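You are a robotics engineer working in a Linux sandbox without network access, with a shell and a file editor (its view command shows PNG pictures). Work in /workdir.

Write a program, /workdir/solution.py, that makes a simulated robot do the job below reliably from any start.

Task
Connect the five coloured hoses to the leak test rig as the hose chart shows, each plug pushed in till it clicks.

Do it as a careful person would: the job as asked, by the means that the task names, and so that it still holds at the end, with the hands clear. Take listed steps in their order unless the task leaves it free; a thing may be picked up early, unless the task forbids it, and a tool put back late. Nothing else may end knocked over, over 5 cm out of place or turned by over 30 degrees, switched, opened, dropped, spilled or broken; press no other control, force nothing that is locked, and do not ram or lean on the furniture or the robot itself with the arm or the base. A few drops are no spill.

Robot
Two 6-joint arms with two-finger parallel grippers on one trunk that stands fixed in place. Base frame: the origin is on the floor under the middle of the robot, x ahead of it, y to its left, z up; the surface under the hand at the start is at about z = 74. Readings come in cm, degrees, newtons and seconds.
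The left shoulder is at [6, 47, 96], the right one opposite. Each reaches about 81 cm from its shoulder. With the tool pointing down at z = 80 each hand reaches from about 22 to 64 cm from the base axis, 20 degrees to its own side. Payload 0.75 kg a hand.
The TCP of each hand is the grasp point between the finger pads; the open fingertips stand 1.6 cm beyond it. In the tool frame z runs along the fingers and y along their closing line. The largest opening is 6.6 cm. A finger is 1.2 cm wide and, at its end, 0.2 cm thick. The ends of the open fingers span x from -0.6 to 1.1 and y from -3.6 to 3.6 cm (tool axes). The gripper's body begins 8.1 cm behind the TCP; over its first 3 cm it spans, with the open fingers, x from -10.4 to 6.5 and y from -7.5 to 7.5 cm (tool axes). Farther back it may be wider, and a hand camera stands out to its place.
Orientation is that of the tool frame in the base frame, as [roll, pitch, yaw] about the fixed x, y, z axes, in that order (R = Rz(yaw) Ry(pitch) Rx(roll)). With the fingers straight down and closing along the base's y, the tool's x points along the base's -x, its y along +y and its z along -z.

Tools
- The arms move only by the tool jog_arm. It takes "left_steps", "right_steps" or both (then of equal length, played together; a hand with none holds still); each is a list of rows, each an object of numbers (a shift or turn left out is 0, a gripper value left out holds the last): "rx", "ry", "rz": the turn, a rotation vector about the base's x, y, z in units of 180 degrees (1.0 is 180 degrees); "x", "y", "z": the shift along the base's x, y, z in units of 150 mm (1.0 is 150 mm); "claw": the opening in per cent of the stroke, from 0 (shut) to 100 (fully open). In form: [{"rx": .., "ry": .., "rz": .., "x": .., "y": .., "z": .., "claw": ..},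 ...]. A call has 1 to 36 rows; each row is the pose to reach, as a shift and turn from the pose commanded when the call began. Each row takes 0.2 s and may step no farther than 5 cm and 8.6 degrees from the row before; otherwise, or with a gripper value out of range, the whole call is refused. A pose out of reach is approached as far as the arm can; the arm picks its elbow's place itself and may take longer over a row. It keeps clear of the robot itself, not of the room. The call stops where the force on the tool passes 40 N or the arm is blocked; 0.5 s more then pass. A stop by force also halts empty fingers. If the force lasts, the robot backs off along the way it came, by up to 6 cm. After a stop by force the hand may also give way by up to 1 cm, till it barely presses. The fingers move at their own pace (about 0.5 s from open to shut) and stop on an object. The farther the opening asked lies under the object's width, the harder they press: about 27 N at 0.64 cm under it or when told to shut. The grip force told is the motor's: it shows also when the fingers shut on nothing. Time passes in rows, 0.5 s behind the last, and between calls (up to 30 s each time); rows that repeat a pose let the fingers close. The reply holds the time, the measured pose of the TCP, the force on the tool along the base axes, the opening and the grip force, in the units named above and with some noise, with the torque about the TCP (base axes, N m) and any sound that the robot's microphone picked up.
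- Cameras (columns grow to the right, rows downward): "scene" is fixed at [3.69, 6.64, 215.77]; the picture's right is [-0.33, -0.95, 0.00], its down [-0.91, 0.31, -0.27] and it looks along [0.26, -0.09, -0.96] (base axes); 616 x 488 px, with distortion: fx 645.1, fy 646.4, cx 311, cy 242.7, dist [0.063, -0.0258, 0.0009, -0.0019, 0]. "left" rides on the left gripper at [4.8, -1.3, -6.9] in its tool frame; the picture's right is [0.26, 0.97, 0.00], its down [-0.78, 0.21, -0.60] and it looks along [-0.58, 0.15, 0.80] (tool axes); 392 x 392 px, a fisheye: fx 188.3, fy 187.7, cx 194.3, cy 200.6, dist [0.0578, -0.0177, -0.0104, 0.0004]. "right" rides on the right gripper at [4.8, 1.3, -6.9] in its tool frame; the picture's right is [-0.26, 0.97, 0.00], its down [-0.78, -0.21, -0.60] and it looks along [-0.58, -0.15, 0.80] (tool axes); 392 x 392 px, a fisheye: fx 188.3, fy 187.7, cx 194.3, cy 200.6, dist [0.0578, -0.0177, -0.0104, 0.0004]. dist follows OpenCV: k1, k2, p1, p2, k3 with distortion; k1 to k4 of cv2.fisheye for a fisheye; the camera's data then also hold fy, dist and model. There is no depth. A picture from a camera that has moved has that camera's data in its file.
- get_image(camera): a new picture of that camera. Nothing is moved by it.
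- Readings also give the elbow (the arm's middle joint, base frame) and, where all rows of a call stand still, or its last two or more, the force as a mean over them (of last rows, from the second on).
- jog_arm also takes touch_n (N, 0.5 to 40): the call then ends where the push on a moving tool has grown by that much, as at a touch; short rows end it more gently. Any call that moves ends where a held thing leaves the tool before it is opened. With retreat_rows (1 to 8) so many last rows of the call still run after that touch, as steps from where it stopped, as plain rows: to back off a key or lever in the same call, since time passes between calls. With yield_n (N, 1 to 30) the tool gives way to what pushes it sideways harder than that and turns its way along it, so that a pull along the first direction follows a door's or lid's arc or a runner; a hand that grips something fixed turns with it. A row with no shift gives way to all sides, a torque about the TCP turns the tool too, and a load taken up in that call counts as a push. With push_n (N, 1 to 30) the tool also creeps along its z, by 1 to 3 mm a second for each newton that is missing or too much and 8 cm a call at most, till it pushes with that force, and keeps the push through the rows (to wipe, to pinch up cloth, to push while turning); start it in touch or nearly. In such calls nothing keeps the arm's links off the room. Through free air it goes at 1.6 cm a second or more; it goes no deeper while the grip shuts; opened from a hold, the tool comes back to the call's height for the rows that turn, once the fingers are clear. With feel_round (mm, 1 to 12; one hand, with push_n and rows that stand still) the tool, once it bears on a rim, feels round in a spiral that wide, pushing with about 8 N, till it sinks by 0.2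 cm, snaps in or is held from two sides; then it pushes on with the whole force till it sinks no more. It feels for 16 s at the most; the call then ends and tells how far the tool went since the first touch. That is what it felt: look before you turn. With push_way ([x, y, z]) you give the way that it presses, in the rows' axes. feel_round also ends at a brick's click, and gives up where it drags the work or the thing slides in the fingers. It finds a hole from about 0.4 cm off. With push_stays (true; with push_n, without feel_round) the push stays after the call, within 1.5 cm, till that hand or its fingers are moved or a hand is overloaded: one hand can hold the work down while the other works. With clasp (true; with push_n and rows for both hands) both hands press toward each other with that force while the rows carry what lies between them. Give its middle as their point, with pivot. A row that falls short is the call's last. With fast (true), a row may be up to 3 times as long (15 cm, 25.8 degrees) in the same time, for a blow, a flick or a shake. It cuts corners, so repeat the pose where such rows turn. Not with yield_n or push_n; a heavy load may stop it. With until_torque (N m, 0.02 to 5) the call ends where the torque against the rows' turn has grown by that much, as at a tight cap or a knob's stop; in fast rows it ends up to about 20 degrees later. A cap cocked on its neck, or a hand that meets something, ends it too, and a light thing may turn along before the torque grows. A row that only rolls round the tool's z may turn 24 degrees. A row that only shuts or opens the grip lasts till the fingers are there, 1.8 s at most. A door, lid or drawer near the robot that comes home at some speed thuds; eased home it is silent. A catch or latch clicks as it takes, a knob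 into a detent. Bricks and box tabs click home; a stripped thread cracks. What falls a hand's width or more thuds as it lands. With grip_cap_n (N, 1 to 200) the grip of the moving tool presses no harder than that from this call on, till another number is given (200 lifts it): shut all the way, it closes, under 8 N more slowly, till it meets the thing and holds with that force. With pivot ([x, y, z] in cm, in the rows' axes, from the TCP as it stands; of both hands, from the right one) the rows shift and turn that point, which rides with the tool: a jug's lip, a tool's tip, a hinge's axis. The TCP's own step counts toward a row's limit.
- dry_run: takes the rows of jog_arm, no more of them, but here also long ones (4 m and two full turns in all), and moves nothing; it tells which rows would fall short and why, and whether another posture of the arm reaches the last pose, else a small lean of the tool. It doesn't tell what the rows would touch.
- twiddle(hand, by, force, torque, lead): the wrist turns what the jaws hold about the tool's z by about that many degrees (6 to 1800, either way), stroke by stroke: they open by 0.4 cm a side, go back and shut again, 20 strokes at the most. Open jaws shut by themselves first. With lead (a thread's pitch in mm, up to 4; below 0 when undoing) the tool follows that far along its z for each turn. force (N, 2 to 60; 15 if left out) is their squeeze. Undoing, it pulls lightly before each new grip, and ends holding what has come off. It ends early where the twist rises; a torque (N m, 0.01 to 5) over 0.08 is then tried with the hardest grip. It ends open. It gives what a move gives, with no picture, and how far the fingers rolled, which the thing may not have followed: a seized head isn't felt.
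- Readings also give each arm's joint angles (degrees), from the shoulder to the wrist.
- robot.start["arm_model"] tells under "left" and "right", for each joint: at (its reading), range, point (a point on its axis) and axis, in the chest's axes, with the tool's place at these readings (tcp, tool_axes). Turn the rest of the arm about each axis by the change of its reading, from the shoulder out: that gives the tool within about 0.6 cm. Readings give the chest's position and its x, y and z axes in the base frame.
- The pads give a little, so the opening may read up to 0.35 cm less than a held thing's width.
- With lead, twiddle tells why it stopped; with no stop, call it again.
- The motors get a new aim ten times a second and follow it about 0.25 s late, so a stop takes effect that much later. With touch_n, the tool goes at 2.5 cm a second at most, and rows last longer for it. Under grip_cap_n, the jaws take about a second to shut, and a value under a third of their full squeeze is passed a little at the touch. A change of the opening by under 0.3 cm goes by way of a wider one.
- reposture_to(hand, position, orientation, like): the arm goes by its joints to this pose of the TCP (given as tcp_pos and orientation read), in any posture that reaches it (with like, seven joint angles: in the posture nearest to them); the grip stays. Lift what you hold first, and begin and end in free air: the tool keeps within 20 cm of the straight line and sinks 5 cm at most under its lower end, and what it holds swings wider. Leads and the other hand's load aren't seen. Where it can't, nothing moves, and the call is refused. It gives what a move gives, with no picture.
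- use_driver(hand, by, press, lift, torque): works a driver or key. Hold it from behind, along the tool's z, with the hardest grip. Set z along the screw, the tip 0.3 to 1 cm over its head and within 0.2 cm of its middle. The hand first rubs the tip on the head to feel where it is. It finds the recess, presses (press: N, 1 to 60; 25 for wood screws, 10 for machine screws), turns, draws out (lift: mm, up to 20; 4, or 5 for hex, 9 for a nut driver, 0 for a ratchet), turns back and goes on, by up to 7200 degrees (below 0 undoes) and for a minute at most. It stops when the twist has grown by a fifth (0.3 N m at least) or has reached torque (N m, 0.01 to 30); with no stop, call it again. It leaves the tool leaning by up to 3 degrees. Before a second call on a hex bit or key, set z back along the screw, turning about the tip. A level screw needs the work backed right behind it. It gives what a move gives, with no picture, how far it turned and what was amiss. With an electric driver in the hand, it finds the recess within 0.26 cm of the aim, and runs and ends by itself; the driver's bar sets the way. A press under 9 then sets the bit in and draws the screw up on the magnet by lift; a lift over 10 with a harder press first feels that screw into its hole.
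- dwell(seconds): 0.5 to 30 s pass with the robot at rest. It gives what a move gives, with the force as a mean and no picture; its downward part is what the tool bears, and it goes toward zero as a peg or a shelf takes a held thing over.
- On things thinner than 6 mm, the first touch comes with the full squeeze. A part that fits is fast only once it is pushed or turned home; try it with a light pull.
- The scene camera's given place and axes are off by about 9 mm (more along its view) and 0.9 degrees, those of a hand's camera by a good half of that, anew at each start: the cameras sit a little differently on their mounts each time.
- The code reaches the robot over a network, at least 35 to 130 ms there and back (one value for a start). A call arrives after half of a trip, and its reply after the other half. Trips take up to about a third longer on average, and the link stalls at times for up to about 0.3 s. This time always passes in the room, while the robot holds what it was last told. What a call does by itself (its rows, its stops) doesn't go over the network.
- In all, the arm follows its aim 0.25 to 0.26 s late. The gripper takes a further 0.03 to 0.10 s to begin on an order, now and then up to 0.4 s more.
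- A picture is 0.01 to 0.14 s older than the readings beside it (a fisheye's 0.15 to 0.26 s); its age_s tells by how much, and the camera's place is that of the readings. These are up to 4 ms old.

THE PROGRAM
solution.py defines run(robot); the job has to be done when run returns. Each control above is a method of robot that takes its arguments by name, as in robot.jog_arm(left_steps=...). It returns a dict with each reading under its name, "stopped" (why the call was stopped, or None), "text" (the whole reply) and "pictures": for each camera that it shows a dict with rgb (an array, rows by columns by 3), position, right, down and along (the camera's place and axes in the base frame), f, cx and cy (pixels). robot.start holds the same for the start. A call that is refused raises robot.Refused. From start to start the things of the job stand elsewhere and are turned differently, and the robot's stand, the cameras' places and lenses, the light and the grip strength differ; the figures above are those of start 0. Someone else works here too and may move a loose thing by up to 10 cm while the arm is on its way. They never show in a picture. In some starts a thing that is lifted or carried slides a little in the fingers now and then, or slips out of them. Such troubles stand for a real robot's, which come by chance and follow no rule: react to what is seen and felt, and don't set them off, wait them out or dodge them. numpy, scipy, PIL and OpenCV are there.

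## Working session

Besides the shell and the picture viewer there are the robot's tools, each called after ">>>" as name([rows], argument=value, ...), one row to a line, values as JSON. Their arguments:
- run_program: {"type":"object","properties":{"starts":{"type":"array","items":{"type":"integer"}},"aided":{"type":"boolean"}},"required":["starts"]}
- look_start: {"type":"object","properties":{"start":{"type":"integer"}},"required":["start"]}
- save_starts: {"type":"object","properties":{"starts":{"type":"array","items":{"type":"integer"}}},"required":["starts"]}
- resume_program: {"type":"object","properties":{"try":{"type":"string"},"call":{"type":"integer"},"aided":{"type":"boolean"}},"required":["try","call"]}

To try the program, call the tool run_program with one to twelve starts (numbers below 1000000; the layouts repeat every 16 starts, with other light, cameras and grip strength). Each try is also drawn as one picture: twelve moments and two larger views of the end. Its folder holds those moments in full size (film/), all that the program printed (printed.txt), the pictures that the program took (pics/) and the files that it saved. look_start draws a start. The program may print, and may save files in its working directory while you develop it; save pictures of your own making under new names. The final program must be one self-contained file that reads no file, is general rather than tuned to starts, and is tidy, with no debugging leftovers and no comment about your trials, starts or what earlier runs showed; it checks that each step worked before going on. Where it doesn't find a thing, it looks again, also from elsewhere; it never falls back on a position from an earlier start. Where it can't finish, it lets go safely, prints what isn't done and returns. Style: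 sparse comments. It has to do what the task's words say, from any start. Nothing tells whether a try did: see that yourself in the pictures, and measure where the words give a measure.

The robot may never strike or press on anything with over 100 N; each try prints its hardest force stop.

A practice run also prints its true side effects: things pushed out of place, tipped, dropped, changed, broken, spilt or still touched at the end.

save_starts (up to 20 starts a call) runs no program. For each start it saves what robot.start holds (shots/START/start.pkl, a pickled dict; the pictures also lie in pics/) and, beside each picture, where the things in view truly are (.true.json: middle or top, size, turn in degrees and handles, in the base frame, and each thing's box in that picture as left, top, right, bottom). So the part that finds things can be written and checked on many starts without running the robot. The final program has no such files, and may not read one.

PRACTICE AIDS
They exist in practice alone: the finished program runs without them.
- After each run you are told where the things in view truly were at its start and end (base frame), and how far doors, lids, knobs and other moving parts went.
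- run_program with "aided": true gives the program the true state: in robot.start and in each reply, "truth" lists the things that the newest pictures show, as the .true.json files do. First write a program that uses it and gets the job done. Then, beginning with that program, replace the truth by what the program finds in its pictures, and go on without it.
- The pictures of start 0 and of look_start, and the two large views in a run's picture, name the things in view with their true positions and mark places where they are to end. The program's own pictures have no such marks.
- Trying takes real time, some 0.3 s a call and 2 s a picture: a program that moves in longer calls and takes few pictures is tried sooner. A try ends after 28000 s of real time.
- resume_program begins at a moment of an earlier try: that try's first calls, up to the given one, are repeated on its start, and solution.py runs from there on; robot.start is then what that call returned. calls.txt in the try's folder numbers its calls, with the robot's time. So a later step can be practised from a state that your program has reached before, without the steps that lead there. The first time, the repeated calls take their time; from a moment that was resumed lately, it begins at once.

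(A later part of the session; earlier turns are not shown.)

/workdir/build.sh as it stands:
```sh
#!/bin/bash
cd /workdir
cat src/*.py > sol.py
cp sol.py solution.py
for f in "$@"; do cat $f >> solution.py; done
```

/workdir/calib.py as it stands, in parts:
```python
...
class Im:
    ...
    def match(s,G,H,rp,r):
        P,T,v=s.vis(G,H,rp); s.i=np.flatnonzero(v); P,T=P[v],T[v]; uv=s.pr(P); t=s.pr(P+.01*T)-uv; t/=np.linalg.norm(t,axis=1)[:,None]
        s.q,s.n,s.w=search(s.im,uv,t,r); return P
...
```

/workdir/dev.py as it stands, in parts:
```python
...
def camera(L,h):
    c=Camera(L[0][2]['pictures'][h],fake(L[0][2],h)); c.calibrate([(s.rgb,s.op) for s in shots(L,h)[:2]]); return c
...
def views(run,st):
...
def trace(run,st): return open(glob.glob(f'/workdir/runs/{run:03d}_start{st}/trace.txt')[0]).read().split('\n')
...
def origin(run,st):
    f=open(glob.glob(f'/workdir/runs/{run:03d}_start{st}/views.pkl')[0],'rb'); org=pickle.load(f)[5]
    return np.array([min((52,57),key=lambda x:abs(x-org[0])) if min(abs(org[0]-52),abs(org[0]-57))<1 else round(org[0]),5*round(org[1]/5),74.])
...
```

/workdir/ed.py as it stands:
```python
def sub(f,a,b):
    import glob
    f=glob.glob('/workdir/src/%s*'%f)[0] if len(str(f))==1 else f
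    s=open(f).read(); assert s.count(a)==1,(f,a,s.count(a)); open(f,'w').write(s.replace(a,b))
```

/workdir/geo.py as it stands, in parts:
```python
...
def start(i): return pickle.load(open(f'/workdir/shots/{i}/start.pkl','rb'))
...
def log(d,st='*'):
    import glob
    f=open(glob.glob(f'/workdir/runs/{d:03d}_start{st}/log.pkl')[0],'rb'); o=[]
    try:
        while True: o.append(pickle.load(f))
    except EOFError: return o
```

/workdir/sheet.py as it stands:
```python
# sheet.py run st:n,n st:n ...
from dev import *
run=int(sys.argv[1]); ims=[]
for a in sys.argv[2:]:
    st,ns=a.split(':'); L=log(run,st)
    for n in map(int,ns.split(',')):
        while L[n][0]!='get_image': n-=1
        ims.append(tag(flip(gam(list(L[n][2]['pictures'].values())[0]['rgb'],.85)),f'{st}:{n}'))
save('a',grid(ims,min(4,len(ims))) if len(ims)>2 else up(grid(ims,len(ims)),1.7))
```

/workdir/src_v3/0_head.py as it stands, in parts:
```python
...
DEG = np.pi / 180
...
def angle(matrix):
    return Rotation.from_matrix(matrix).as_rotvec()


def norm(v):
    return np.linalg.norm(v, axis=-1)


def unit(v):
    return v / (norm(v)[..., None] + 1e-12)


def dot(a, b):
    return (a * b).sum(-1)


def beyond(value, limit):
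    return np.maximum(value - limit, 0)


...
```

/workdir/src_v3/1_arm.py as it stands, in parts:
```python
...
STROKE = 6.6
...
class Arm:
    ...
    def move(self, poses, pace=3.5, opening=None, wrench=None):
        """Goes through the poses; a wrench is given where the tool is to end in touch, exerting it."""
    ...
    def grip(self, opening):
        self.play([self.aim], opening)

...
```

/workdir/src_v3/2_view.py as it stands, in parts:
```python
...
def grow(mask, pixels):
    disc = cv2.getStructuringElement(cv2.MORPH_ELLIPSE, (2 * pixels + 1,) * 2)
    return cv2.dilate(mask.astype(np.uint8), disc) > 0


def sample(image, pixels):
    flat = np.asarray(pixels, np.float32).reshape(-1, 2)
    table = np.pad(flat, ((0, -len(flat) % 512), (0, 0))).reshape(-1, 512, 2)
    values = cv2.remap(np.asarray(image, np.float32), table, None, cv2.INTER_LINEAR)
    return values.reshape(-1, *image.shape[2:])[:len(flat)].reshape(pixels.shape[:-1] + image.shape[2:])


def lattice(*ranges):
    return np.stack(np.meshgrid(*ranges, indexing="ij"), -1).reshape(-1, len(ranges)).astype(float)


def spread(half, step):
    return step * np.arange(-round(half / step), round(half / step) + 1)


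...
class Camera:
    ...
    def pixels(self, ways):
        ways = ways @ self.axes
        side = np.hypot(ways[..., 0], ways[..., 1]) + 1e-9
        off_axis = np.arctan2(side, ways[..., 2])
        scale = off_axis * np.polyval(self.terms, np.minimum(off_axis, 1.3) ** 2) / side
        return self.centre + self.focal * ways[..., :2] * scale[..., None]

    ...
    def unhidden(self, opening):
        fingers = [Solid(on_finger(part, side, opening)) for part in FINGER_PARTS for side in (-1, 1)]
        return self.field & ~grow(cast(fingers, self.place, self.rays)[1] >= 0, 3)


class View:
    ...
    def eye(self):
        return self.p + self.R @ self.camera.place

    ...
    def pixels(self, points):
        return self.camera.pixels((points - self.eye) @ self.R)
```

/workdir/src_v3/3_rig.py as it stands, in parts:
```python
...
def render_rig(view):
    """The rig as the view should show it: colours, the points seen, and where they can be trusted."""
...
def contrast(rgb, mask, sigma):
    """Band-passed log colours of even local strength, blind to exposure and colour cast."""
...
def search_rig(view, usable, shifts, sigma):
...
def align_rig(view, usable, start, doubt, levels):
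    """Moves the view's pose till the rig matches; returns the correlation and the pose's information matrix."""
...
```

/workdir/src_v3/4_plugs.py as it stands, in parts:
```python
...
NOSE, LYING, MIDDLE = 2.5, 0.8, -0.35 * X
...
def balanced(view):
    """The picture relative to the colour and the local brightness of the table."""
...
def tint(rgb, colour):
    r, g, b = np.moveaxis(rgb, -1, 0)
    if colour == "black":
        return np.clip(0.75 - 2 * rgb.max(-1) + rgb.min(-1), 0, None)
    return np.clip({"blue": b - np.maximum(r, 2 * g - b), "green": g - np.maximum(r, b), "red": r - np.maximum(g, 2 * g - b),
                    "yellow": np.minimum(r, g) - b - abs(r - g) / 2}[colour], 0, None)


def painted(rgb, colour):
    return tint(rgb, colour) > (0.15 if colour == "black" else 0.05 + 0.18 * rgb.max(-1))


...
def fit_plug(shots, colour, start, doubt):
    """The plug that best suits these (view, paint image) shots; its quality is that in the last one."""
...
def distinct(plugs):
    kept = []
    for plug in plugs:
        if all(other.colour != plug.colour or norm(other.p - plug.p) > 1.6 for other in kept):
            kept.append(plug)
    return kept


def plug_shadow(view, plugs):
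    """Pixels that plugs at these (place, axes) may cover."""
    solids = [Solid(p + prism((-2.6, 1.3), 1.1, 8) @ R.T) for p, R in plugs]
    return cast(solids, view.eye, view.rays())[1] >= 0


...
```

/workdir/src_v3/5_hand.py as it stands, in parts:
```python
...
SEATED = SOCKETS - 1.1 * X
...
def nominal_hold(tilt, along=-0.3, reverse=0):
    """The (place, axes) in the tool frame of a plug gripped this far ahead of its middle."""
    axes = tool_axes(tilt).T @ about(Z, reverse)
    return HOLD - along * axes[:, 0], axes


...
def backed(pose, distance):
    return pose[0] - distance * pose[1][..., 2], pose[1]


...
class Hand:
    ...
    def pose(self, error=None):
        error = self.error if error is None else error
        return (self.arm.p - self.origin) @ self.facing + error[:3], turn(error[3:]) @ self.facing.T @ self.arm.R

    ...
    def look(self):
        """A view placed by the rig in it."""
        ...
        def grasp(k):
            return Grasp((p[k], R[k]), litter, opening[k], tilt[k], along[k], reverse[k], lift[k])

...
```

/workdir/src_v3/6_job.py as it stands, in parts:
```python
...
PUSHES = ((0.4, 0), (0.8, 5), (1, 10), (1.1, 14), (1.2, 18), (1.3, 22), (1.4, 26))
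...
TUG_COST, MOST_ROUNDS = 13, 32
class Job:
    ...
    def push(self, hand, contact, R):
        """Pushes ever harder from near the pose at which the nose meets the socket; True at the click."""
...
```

```bash
cd /workdir && awk '$1>=211 && $1<=277' runs/013_start6/trace.txt | cut -c1-160; python sheet.py 13 6:227,230,241 2:134,222 4:177 12:174 13:274
```

```text
 211   look right 0.82 True p [-16.98 -20.67  21.32] e [ 0.25  0.76 -0.22] [3.03 2.92 0.44] op 6.57
 211  < overview (red[-14.22 -25.58   0.78] h-29 p-0 r3 q0.76, red[-16.56 -29.96   0.79] h-30 p-1 r5 q0.77, yellow[-14.46 -15.62   0.8 ] h-9 p-0 r-1 q0.70, yell
 211  < choose yellow
 211  > connect ((yellow[-10.89 -19.75   0.77] h6 p-0 r0 q0.72, yellow[-14.46 -15.62   0.8 ] h-9 p-0 r-1 q0.70))
 215    look right 0.85 True p [-11.44 -16.49  12.13] e [ 0.29  0.73 -0.11] [3.67 2.52 0.44] op 6.57
 215   < examine (yellow[-14.54 -15.6    0.84] h-9 p-0 r-0 q0.87, V0.85)
 215   > pick (right, yellow[-14.54 -15.6    0.84] h-9 p-0 r-0 q0.87, V0.85, G[3.4, 35.0, 6.0, 0.0, -0.3, 0.0, 0.0, 0.0])
 218    look right 0.06 False p [-19.38 -15.4    7.54] e [ 0.29  0.73 -0.11] [3.67 2.52 0.44] op 0.0
 224   > insert (right, yellow, 4)
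 227    look right 0.27 False p [-6.84  2.79  5.32] e [ 0.29  0.73 -0.11] [3.67 2.52 0.44] op 1.67
 227    < fit_held (([-0.7   0.01  1.55]), 2.75)
 230    look right 0.23 False p [-6.23  3.09  5.55] e [ 0.29  0.73 -0.11] [3.67 2.52 0.44] op 1.67
 230    < fit_held (([-0.76  0.01  1.62]), 2.70)
 231    > push (right, [-5.23  3.2   5.85])
 237     * stopped in row 2 (right hand): the arm was blocked; the commanded pose is now the measured one None
 238    < push False
 241    look right 0.25 False p [-7.24  3.05  5.34] e [ 0.29  0.73 -0.11] [3.67 2.52 0.44] op 1.48
 241    < fit_held (([-0.62  0.03  1.61]), 3.15)
 244    look right 0.50 True p [-5.5   2.15  5.44] e [ 0.99 -0.12 -0.66] [1.64 1.8  0.18] op 1.48
 244    < fit_held (([-0.59  0.03  1.52]), 3.67)
 245    > push (right, [-4.99  3.13  5.89])
 248    < push False
 251    look right 0.63 True p [-6.86  3.43  5.93] e [ 0.93  0.02 -0.49] [ 1.22  2.12 -0.36] op 1.48
 251    < fit_held (([-0.55  0.03  1.48]), 3.50)
 254    look right 0.60 True p [-5.84  3.08  5.93] e [ 1.09 -0.04 -0.54] [1.38 2.34 0.03] op 1.48
 254    < fit_held (([-0.57  0.03  1.47]), 3.68)
 258    look right 0.60 True p [-6.63  3.23  5.7 ] e [ 1.08  0.02 -0.54] [ 1.32  2.44 -0.23] op 1.48
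 258    < fit_held (([-0.54  0.03  1.46]), 3.58)
 261    look right 0.65 True p [-6.01  3.2   6.3 ] e [ 1.07 -0.09 -0.52] [ 1.26  2.19 -0.01] op 1.48
 261    < fit_held (([-0.56  0.02  1.48]), 3.82)
 262    > push (right, [-4.95  3.14  6.02])
 267     * None snap
 268     * stopped in row 1 (right hand): the force on the tool passed its limit at 40 N (the readings are from after the stop); the commanded pose is now the m
 268    < push True
 268    > let_go (right)
 270   < insert True
 275   look left 0.78 True p [-17.13  19.02  20.5 ] e [ 0.46  0.67 -0.29] [-0.47 -1.99 -4.49] op 6.59
 277   look right 0.83 True p [-17.9  -20.23  20.93] e [ 0.34  0.79 -0.18] [2.99 3.02 0.39] op 6.57
 277  < overview (red[-18.77 -24.8    0.8 ] h-82 p0 r-4 q0.81, red[-13.61 -23.54   0.79] h-77 p0 r-2 q0.81, yellow[ -6.83 -21.46   0.76] h-31 p-0 r-3 q0.62, gre
 277  < choose yellow
 277  > connect ((yellow[ -6.83 -21.46   0.76] h-31 p-0 r-3 q0.62))
```

View /workdir/v/a.png

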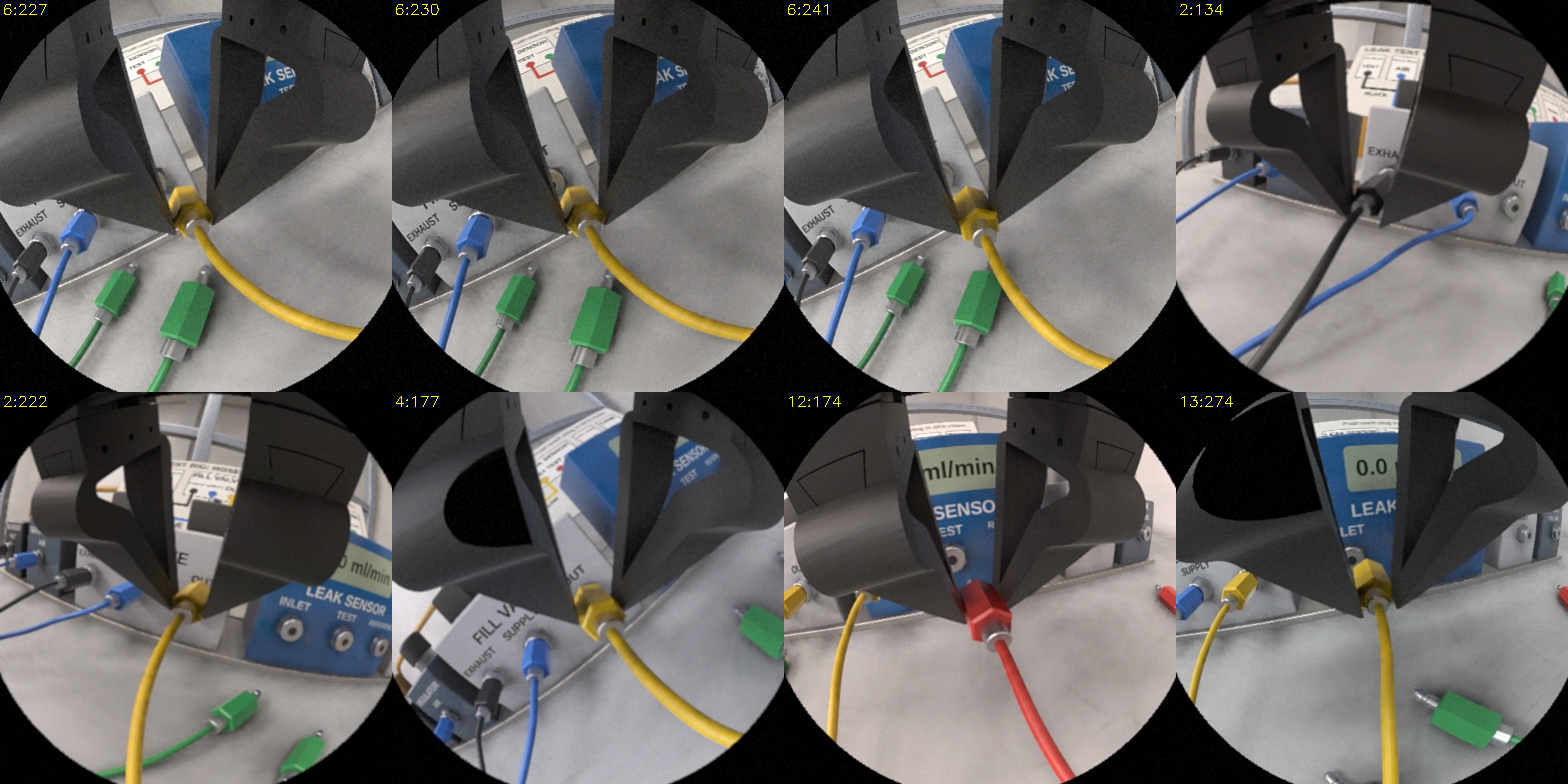

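```bash
cd /workdir && cat > t41.py <<'E'
from dev import *
import re
run=int(sys.argv[1]); A=[]
for st in sys.argv[2:]:
    for l in trace(run,st):
        m=re.match(r'\s*(\d+)\s+look (\w+) (\S+) (\w+) p \[(.*?)\] e \[(.*?)\] \[(.*?)\] op (\S+)',l)
        if m:
            A.append((float(m[3]),m[4]=='True',float(m[8])))
            if float(m[8])>.5 and float(m[3])<.58: print(st,m[1],m[2][0],m[3],m[4],np.array(m[5].split(),float).round(0),m[8])
A=np.array(A)
for lo,hi in ((-1,.5),(.5,2.2),(2.2,5),(5,7)):
    B=A[(A[:,2]>lo)&(A[:,2]<=hi)]
    if len(B): print(lo,hi,len(B),(1-B[:,1]).sum(),np.percentile(B[:,0],[1,5,50,95]))
E
python t41.py 13 0 1 2 3 4 5 6 8 11 12 13 14
```

```text
1 385 r 0.52 True [ -6. -35.  13.] 6.61
2 603 r 0.32 False [ -5. -42.  11.] 6.6
2 606 r 0.46 False [-19. -41.  12.] 6.6
2 610 l 0.57 True [-5. 33. 12.] 6.6
2 830 r 0.53 True [ -5. -38.  11.] 6.6
2 985 l 0.56 True [-5. 21. 12.] 6.6
2 992 r 0.35 False [ -5. -42.  11.] 6.6
2 995 r 0.45 False [-20. -41.  12.] 6.6
2 999 l 0.57 True [-6. 33. 12.] 6.6
4 699 r 0.26 False [ -6. -42.  13.] 6.59
4 702 r 0.47 False [-21. -41.  13.] 6.59
4 829 r 0.52 True [ -6. -38.  13.] 6.59
4 998 r 0.18 False [ -6. -42.  13.] 6.59
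4 1001 r 0.48 False [-21. -41.  13.] 6.59
6 227 r 0.27 False [-7.  3.  5.] 1.67
6 230 r 0.23 False [-6.  3.  6.] 1.67
6 241 r 0.25 False [-7.  3.  5.] 1.48
6 244 r 0.50 True [-6.  2.  5.] 1.48
6 474 r 0.55 True [ -6. -35.  13.] 6.59
8 511 r 0.54 True [ -4. -41.  11.] 6.61
8 514 r 0.40 False [-19. -41.  12.] 6.61
8 518 l 0.55 True [-5. 33. 11.] 6.58
8 742 r 0.53 True [ -4. -41.  11.] 6.61
8 745 r 0.43 False [-20. -41.  12.] 6.61
8 1059 l 0.55 True [-6. 36. 11.] 6.58
8 1062 l 0.56 True [-5. 26. 10.] 6.58
-1 0.5 152 5.0 [0.36 0.58 0.75 0.86]
0.5 2.2 397 3.0 [0.59 0.63 0.76 0.82]
2.2 5 3 0.0 [0.76 0.76 0.76 0.78]
5 7 1084 10.0 [0.52 0.62 0.75 0.85]
```

```bash
cd /workdir && cat > t42.py <<'E'
from dev import *
L,V=views(13,6)
def search2(view, usable, shifts, sigma):
    rgb, points, known = render_rig(view)
    model, seen = contrast(rgb, known, sigma), np.dstack([contrast(view.rgb, usable, sigma), usable])
    marks = known & view.camera.field & (norm(model) > 0.4)
    points, model = (part[marks][::1 + marks.sum() // 1500] for part in (points, model))
    scores = []
    for batch in np.array_split(shifts, 1 + len(shifts) // 200):
        found = sample(seen, view.pixels(points - batch[:, None]))
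        scores += list((found[..., :3] * model).sum((1, 2)) / (found[..., 3] @ norm(model) ** 2 + 30) ** 0.75)
    o=[]
    for k in np.argsort(scores)[::-1]:
        if all(norm(shifts[k]-s)>0.8 for s in o): o.append(shifts[k])
    return o[:5]
for n in (227,230,241):
    view=V[n]; start=view.p,view.R; held=(np.array([-.7,0,1.55]),nominal_hold(35)[1])
    plugs=[(SEATED[p],np.eye(3)) for p in range(4)]+[(view.p+view.R@held[0],view.R@held[1])]
    rgb=balanced(view); hoses = painted(rgb, "red") | painted(rgb, "green") | (tint(rgb, "yellow") > 0.3)
    usable = view.free & ~grow(hoses, 2) & ~plug_shadow(view, plugs); doubt=np.array([0.5] * 3 + [1.2 * DEG] * 3)
    for s in search2(view,usable,lattice(spread(1, 1), spread(1.5, 0.25), spread(1.5, 0.25)), 2.5):
        view.p,view.R=start[0]+s,start[1]
        m,_=align_rig(view,usable,start,doubt,[(2,1.2)]+[(1,1.2)]*2); a=(round(m,2),view.p-start[0],angle(view.R@start[1].T)/DEG)
        m,_=align_rig(view,usable,start,doubt,[(2,1.2)]*2+[(1,1.2)]*2)
        print(n,s,*a,'|',round(m,2),view.p-start[0],angle(view.R@start[1].T)/DEG)
    view.p,view.R=start
E
python t42.py
```

```text
227 [ 0.  -1.5 -1.5] 0.28 [ 0.01 -0.85 -1.05] [-0.21  2.03 -2.42] | 0.46 [ 0.82 -1.05 -0.77] [-2.25 -0.74 -0.56]
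227 [ 1.   -1.25 -1.  ] 0.46 [ 0.78 -1.03 -0.72] [-2.38 -0.61 -0.7 ] | 0.44 [ 0.92 -0.97 -0.74] [-2.22 -0.21 -0.4 ]
227 [ 1.   -0.25 -1.  ] 0.43 [ 1.05 -0.53 -0.62] [-2.42  1.26 -0.78] | 0.42 [ 1.09 -0.82 -0.72] [-2.09  0.62 -0.13]
227 [ 0.   -1.5   0.75] 0.11 [ 0.53 -0.91  0.35] [-0.32  0.1  -1.16] | 0.11 [ 0.58 -0.87  0.28] [-0.31  0.11 -1.12]
227 [-1.  -1.5 -1. ] 0.24 [-0.53 -1.16 -0.67] [-1.82  0.71  0.42] | 0.26 [-0.59 -1.16 -0.62] [-1.95  0.68  0.44]
230 [ 1.   -0.25 -1.  ] 0.44 [ 1.03 -0.66 -0.64] [-1.81  1.01  0.11] | 0.46 [ 0.79 -0.86 -0.68] [-1.99 -0.38 -0.26]
230 [ 0.  -1.5 -1. ] 0.4 [ 0.57 -0.97 -0.71] [-1.88 -0.72 -0.67] | 0.47 [ 0.73 -0.89 -0.67] [-2.11 -0.56 -0.41]
230 [ 1.   -1.25 -1.  ] 0.47 [ 0.73 -0.89 -0.67] [-2.13 -0.59 -0.42] | 0.47 [ 0.74 -0.88 -0.67] [-2.1  -0.57 -0.4 ]
230 [-1.   -1.5  -0.75] 0.25 [-0.09 -0.79 -0.9 ] [-0.12  1.79 -2.1 ] | 0.48 [ 0.7  -0.93 -0.68] [-2.11 -0.8  -0.42]
230 [ 1.    0.75 -1.  ] 0.21 [ 0.64  0.09 -0.58] [-1.63 -0.32  0.32] | 0.44 [ 1.   -0.56 -0.6 ] [-2.01  1.17 -0.2 ]
241 [ 0.   -1.5  -1.25] 0.3 [ 0.03 -0.83 -0.96] [ 0.18  1.9  -1.89] | 0.49 [ 0.69 -0.98 -0.69] [-2.12 -1.1  -0.49]
241 [ 1. -1. -1.] 0.49 [ 0.72 -0.94 -0.66] [-2.16 -0.91 -0.5 ] | 0.5 [ 0.71 -0.94 -0.66] [-2.17 -0.93 -0.51]
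241 [ 1.  0. -1.] 0.42 [ 1.   -0.35 -0.55] [-2.24  1.04 -0.69] | 0.43 [ 0.94 -0.78 -0.65] [-1.97 -0.01 -0.14]
241 [ 0.   -1.5  -0.25] 0.21 [ 0.29 -0.77 -0.38] [-0.91  0.67 -1.55] | 0.33 [ 0.42 -0.83 -0.4 ] [-1.66  0.45 -1.22]
241 [-1.   1.   0.5] 0.04 [-0.49  0.27  0.1 ] [-0.15  0.03  1.31] | 0.2 [ 0.08 -0.1  -0.16] [-1.27  0.12  0.68]
```

```bash
cd /workdir && cat ed.py && cat > e8.py <<'E'
from ed import sub
# look: iterate until converged
sub(5,'''        for reach in (1, 2.7):
            view.p, view.R = start
            search_rig(view, usable, reach * lattice(spread(1, 1), spread(1.5, 0.25), spread(1.5, 0.25)), 2.5)
            levels = [(2, 1.2)] * round(reach) + [(1, 1.2)] * 2
            view.match, information = align_rig(view, usable, start, doubt, levels)
            if view.match > 0.5:
                break
        p, R = self.pose(np.zeros(6))
        error = np.r_[view.p - p, angle(view.R @ R.T)]
        view.placed = view.match > 0.5 and norm((error - self.usual) / doubt) < 9
''','''        fits, (p, R) = [], self.pose(np.zeros(6))
        for reach in (1, 0, 0, 2.7, 0, 0):
            if reach:
                view.p, view.R = start
                search_rig(view, usable, reach * lattice(spread(1, 1), spread(1.5, 0.25), spread(1.5, 0.25)), 2.5)
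            fit = align_rig(view, usable, start, doubt, [(2, 1.2)] * 2 + [(1, 1.2)] * 2)
            fits.append((*fit, np.r_[view.p - p, angle(view.R @ R.T)]))
            if fit[0] > 0.6:
                break
        view.match, information, error = max(fits, key=lambda fit: fit[0])
        view.placed = view.match > 0.44 and norm((error - self.usual) / doubt) < 9
''')
# peer: not behind a finger
sub(5,'''        cost = np.hypot(back, aside) / 2 + heading / 25 + 20 * beyond(0.78, dot(unit(point - eyes), middle))
''','''        margins = cv2.distanceTransform(self.camera.unhidden(STROKE).astype(np.uint8), cv2.DIST_L2, 3)
        margin = sample(margins, self.camera.pixels(np.einsum("ni,nij->nj", point - eyes, R)))
        cost = (np.hypot(back, aside) / 2 + heading / 25 + 20 * beyond(0.78, dot(unit(point - eyes), middle))
                + beyond(32, margin) / 4)
''')
# close look with open fingers
sub(5,'''        self.way_in = [backed((p + self.dodge, R), distance) for distance in (12, 6)]
''','''        self.way_in = [backed((p + self.dodge, R), height / -R[2, 2]) for height in (11, 7 + 2 * abs(R[2, 1]))]
''')
sub(5,'''        over = backed((p, R), 1.9 / -R[2, 2])
''','''        over = backed((p, R), 1.9 / -R[2, 2])
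        self.arm.grip(0)
''')
sub(6,'''        hand.move(*grasp.way_in, opening=0)
        view = hand.look()''','''        hand.move(*grasp.way_in)
        view = hand.look()''')
sub(6,'''        hand.move(*grasp.way_in, opening=0)
        hand.look()''','''        hand.move(*grasp.way_in)
        hand.look()''')
# seat
sub(6,'''        plug = fit_plug([(view, image)], colour, start, [1.5, 0.3, 0.05, 30, 2, 3])
''','''        image[view.free] = np.nan_to_num(image[view.free])
        plug = fit_plug([(view, image)], colour, start, [1.5, 0.3, 0.05, 30, 2, 3])
''')
sub(4,'''    return distinct(plug for plug in sorted(plugs, key=lambda plug: -plug.quality) if plug.quality > 0.33)
''','''    plugs = [plug for plug in plugs if plug.quality > 0.33 and plug.p[0] + NOSE * abs(plug.R[0, 0]) < 1]
    return distinct(sorted(plugs, key=lambda plug: -plug.quality))
''')
E
python e8.py
```

```text
def sub(f,a,b):
    import glob
    f=glob.glob('/workdir/src/%s*'%f)[0] if len(str(f))==1 else f
    s=open(f).read(); assert s.count(a)==1,(f,a,s.count(a)); open(f,'w').write(s.replace(a,b))
```

```bash
cd /workdir && cat > jumps.py <<'E'
# sudden true moves of plugs far from both hands (someone moved them), slides in the hand
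from dev import *
run=int(sys.argv[1])
for st in sys.argv[2:]:
    L=log(run,st); org=origin(run,st); prev=None; last=L[0][2]
    for i,(n,kw,r) in enumerate(L):
        if n=='get_image': continue
        cur={}
        for t in r.get('truth') or []:
            cur.setdefault(t['name'],[]).append(np.array(t['centre'])-org)
        holding=[h for h in ('left','right') if min(r[h+'_opening'],last[h+'_opening'])<5]
        if prev and not holding:
            for k in cur:
                if 'plug' in k and len(cur[k])==2==len(prev.get(k,[])):
                    d=max(min(norm(a-b) for b in prev[k]) for a in cur[k])
                    if d>1.5: print(st,i,n,k,np.round(prev[k]).tolist(),np.round(cur[k]).tolist())
        prev={**(prev or {}),**{k:v for k,v in cur.items() if len(v)==2}}; last=r
E
python jumps.py 13 0 1 2 3 4 5 6 8 11 12 13 14; python jumps.py 11 0 1 2 6 9 13; ls runs/013_start0; grep -il -E "slid|slip|moved" runs/013_start*/*.txt
```

```text
4 349 jog_arm red hose plug [[-6.0, -10.0, 4.0], [-15.0, -32.0, 1.0]] [[-2.0, -10.0, 5.0], [-15.0, -32.0, 1.0]]
6 278 jog_arm red hose plug [[-14.0, -25.0, 1.0], [-19.0, -27.0, 1.0]] [[-14.0, -23.0, 1.0], [-19.0, -25.0, 1.0]]
6 341 jog_arm red hose plug [[-5.0, -11.0, 5.0], [-19.0, -21.0, 1.0]] [[-2.0, -10.0, 5.0], [-19.0, -21.0, 1.0]]
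8 969 dwell yellow hose plug [[-2.0, 4.0, 5.0], [-2.0, -13.0, 1.0]] [[-2.0, 4.0, 5.0], [-3.0, -15.0, 1.0]]
0 196 dwell black hose plug [[-26.0, -13.0, 1.0], [-2.0, 14.0, 5.0]] [[-23.0, -7.0, 1.0], [-2.0, 14.0, 5.0]]
0 325 dwell black hose plug [[-24.0, -12.0, 1.0], [-2.0, 14.0, 5.0]] [[-22.0, -11.0, 1.0], [-2.0, 14.0, 5.0]]
6 423 jog_arm red hose plug [[-5.0, -11.0, 5.0], [-19.0, -23.0, 1.0]] [[-2.0, -10.0, 5.0], [-19.0, -23.0, 1.0]]
calls.txt
film
film.png
log.pkl
pics
printed.txt
solution.py
trace.txt
views.pkl
```

```bash
cd /workdir && cat > e9.py <<'E'
from ed import sub
sub(6,'''PROBES = 0.15 * np.array([0 * Z, 0 * Z, 0 * Z, Z, Y, -Y, -Z])''','''PROBES = 0.15 * np.array([0 * Z, 0.5 * Z, 0 * Z, 1.3 * Z, Y, -Y, -Z])''')
sub(6,'''                hand.move((contact - gap * X, R), pace=1.5)
            miss = norm((hand.pose()[0] - contact)[1:])
            if miss < 0.3 and self.push(hand, contact, R):''','''                hand.move((contact + (0.08 * Z - gap * X if view.placed else 2 * Z - 4 * X), R), pace=1.5)
            miss = norm((hand.pose()[0] - contact)[1:])
            if miss < 0.3 and self.push(hand, contact, R):''')
sub(6,'''            if port in self.filled and gap is not None and gap < 0.3:''','''            if port in self.filled and gap is not None and gap < PLAY:''')
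sub(6,'''        return SEATED[port, 0] - plug.p[0] if plug''','''        return SEATED[port, 0] + 0.09 - plug.p[0] if plug''')
sub(6,'''TUG_COST, MOST_ROUNDS = 13, 32''','''PLAY, TUG_COST, MOST_ROUNDS = 0.16, 13, 32''')
sub(6,'''    def push(self, hand, contact, R):''','''    def push(self, hand, contact, R, pushes=PUSHES):''')
sub(6,'''        for depth, force in PUSHES:''','''        for depth, force in pushes:''')
sub(6,'''        elif self.push(hand, contact, R) or gap < 0.12:''','''        elif self.push(hand, contact, R, PUSHES[:5 if gap < PLAY else None]) or gap < PLAY:''')
E
python e9.py && ./build.sh trace.py && cat mock.py | head -60 && time python mock.py | tail -5
```

```text
from dev import *
import sol
L,V=views(9,0)
class R:
    start=L[0][2]
    class Refused(Exception): pass
    def __init__(s): s.a={h:Arm(s,h) for h in('left','right')}; s.c={h:(s.a[h].p,s.a[h].R) for h in s.a}; s.op={h:6.6 for h in s.a}; s.t=0
    def rep(s):
        r={'stopped':None}
        for h,a in s.a.items():
            a.q=a.inverse(*s.c[h],a.q)-a.sag; p,M,_=a.forward(a.q)
            r.update({h+'_tcp_pos':p,h+'_orientation':Rotation.from_matrix(M).as_euler('xyz',degrees=True),h+'_force':[0,0,0],h+'_opening':s.op[h],h+'_joint angles':np.insert(a.q/DEG,2,0)})
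        return r
    def dwell(s,seconds): s.t+=.5; return s.rep()
    def reposture_to(s,hand,position,orientation,like=None): s.c[hand]=np.array(position),Rotation.from_euler('xyz',orientation,degrees=True).as_matrix(); return s.rep()
    def jog_arm(s,**k):
        (h,rows),=k.items(); h=h[:-6]; w=rows[-1]; p,M=s.c[h]; s.t+=.5+.2*len(rows)
        A=np.array([[0]*6]+[[r[x] for x in('x','y','z','rx','ry','rz')] for r in rows]); assert norm(np.diff(A[:,:3],axis=0)).max()*15<5,'step'
        T=turn(A[:,3:]*np.pi); assert norm(angle(T[1:]@T[:-1].transpose(0,2,1))).max()<8.6*DEG
        s.c[h]=p+15*A[-1,:3],T[-1]@M
        if 'claw' in w: s.op[h]=max(w['claw']*.066,1.7)
        return s.rep()
    def get_image(s,camera): return {'pictures':{camera:{'rgb':[v for v in V.values() if v.h==camera and v.op>6][1].rgb}}}
rb=R(); J=Job(rb); J.chart="black blue black blue yellow yellow red green red green".split()
for h in J.hands: v=[v for v in V.values() if v.h==h.side][1]; h.origin=v.org0; h.camera.place=v.camera.place
def T(n,f):
    t=time.time(); t0=rb.t
    try: r=f()
    except Failed as e: r=repr(e)
    print(n,r if not isinstance(r,list) else len(r),'cpu %.1f sim %.1f'%(time.time()-t,rb.t-t0)); return r
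P=T('overview',J.overview); J.sighted={c:np.array([p.p[1] for p in J.credible(P,c)]) for c in COLOURS}; c=J.choose(); print(c); own=J.credible(P,c); pl,port=J.pair(own,J.open_ports(c)); print(pl.pose,port)
J.examine=lambda h,p:(p,h.peer(p.p)); sol.fit_plug=lambda s,c,st,d:Plug(c,st,1); sol.fit_held=lambda v,c,h,o:(h,3)
T('connect',lambda:J.connect(own)); print(J.hands[0].pose()[0],J.hands[1].pose()[0])
own=J.credible(P,'green'); T('connect',lambda:J.connect(own)); h=J.hands[0]; pl=J.credible(P,'blue')[0]; r=T('plantug',lambda:J.plan_tug(h,pl,J.views[0],0)); print(pl.pose,r[1].pose[0]); T('tug',lambda:J.tug(h,pl,J.views[0],*r[1:]))
T('check',lambda:J.check(3)); J.hands[0].held=nominal_hold(30); T('burd',lambda:J.burdened(J.hands[0],['red','black'])); T('rec',J.recover); J.seat_gap=lambda *a:None; sol.find_plugs=lambda *a:[]; T('search',lambda:J.search('red',[]))
tug Failed('the blue hose was not gripped well') cpu 2.8 sim 11.0
check <sol.View object at 0x7f4ce7c65bf0> cpu 8.7 sim 27.5
burd True cpu 10.3 sim 3.7
rec None cpu 0.0 sim 3.4
search Failed('a red plug was not found') cpu 57.0 sim 39.7
real	2m17.772s
user	4m2.358s
sys	0m1.858s
```

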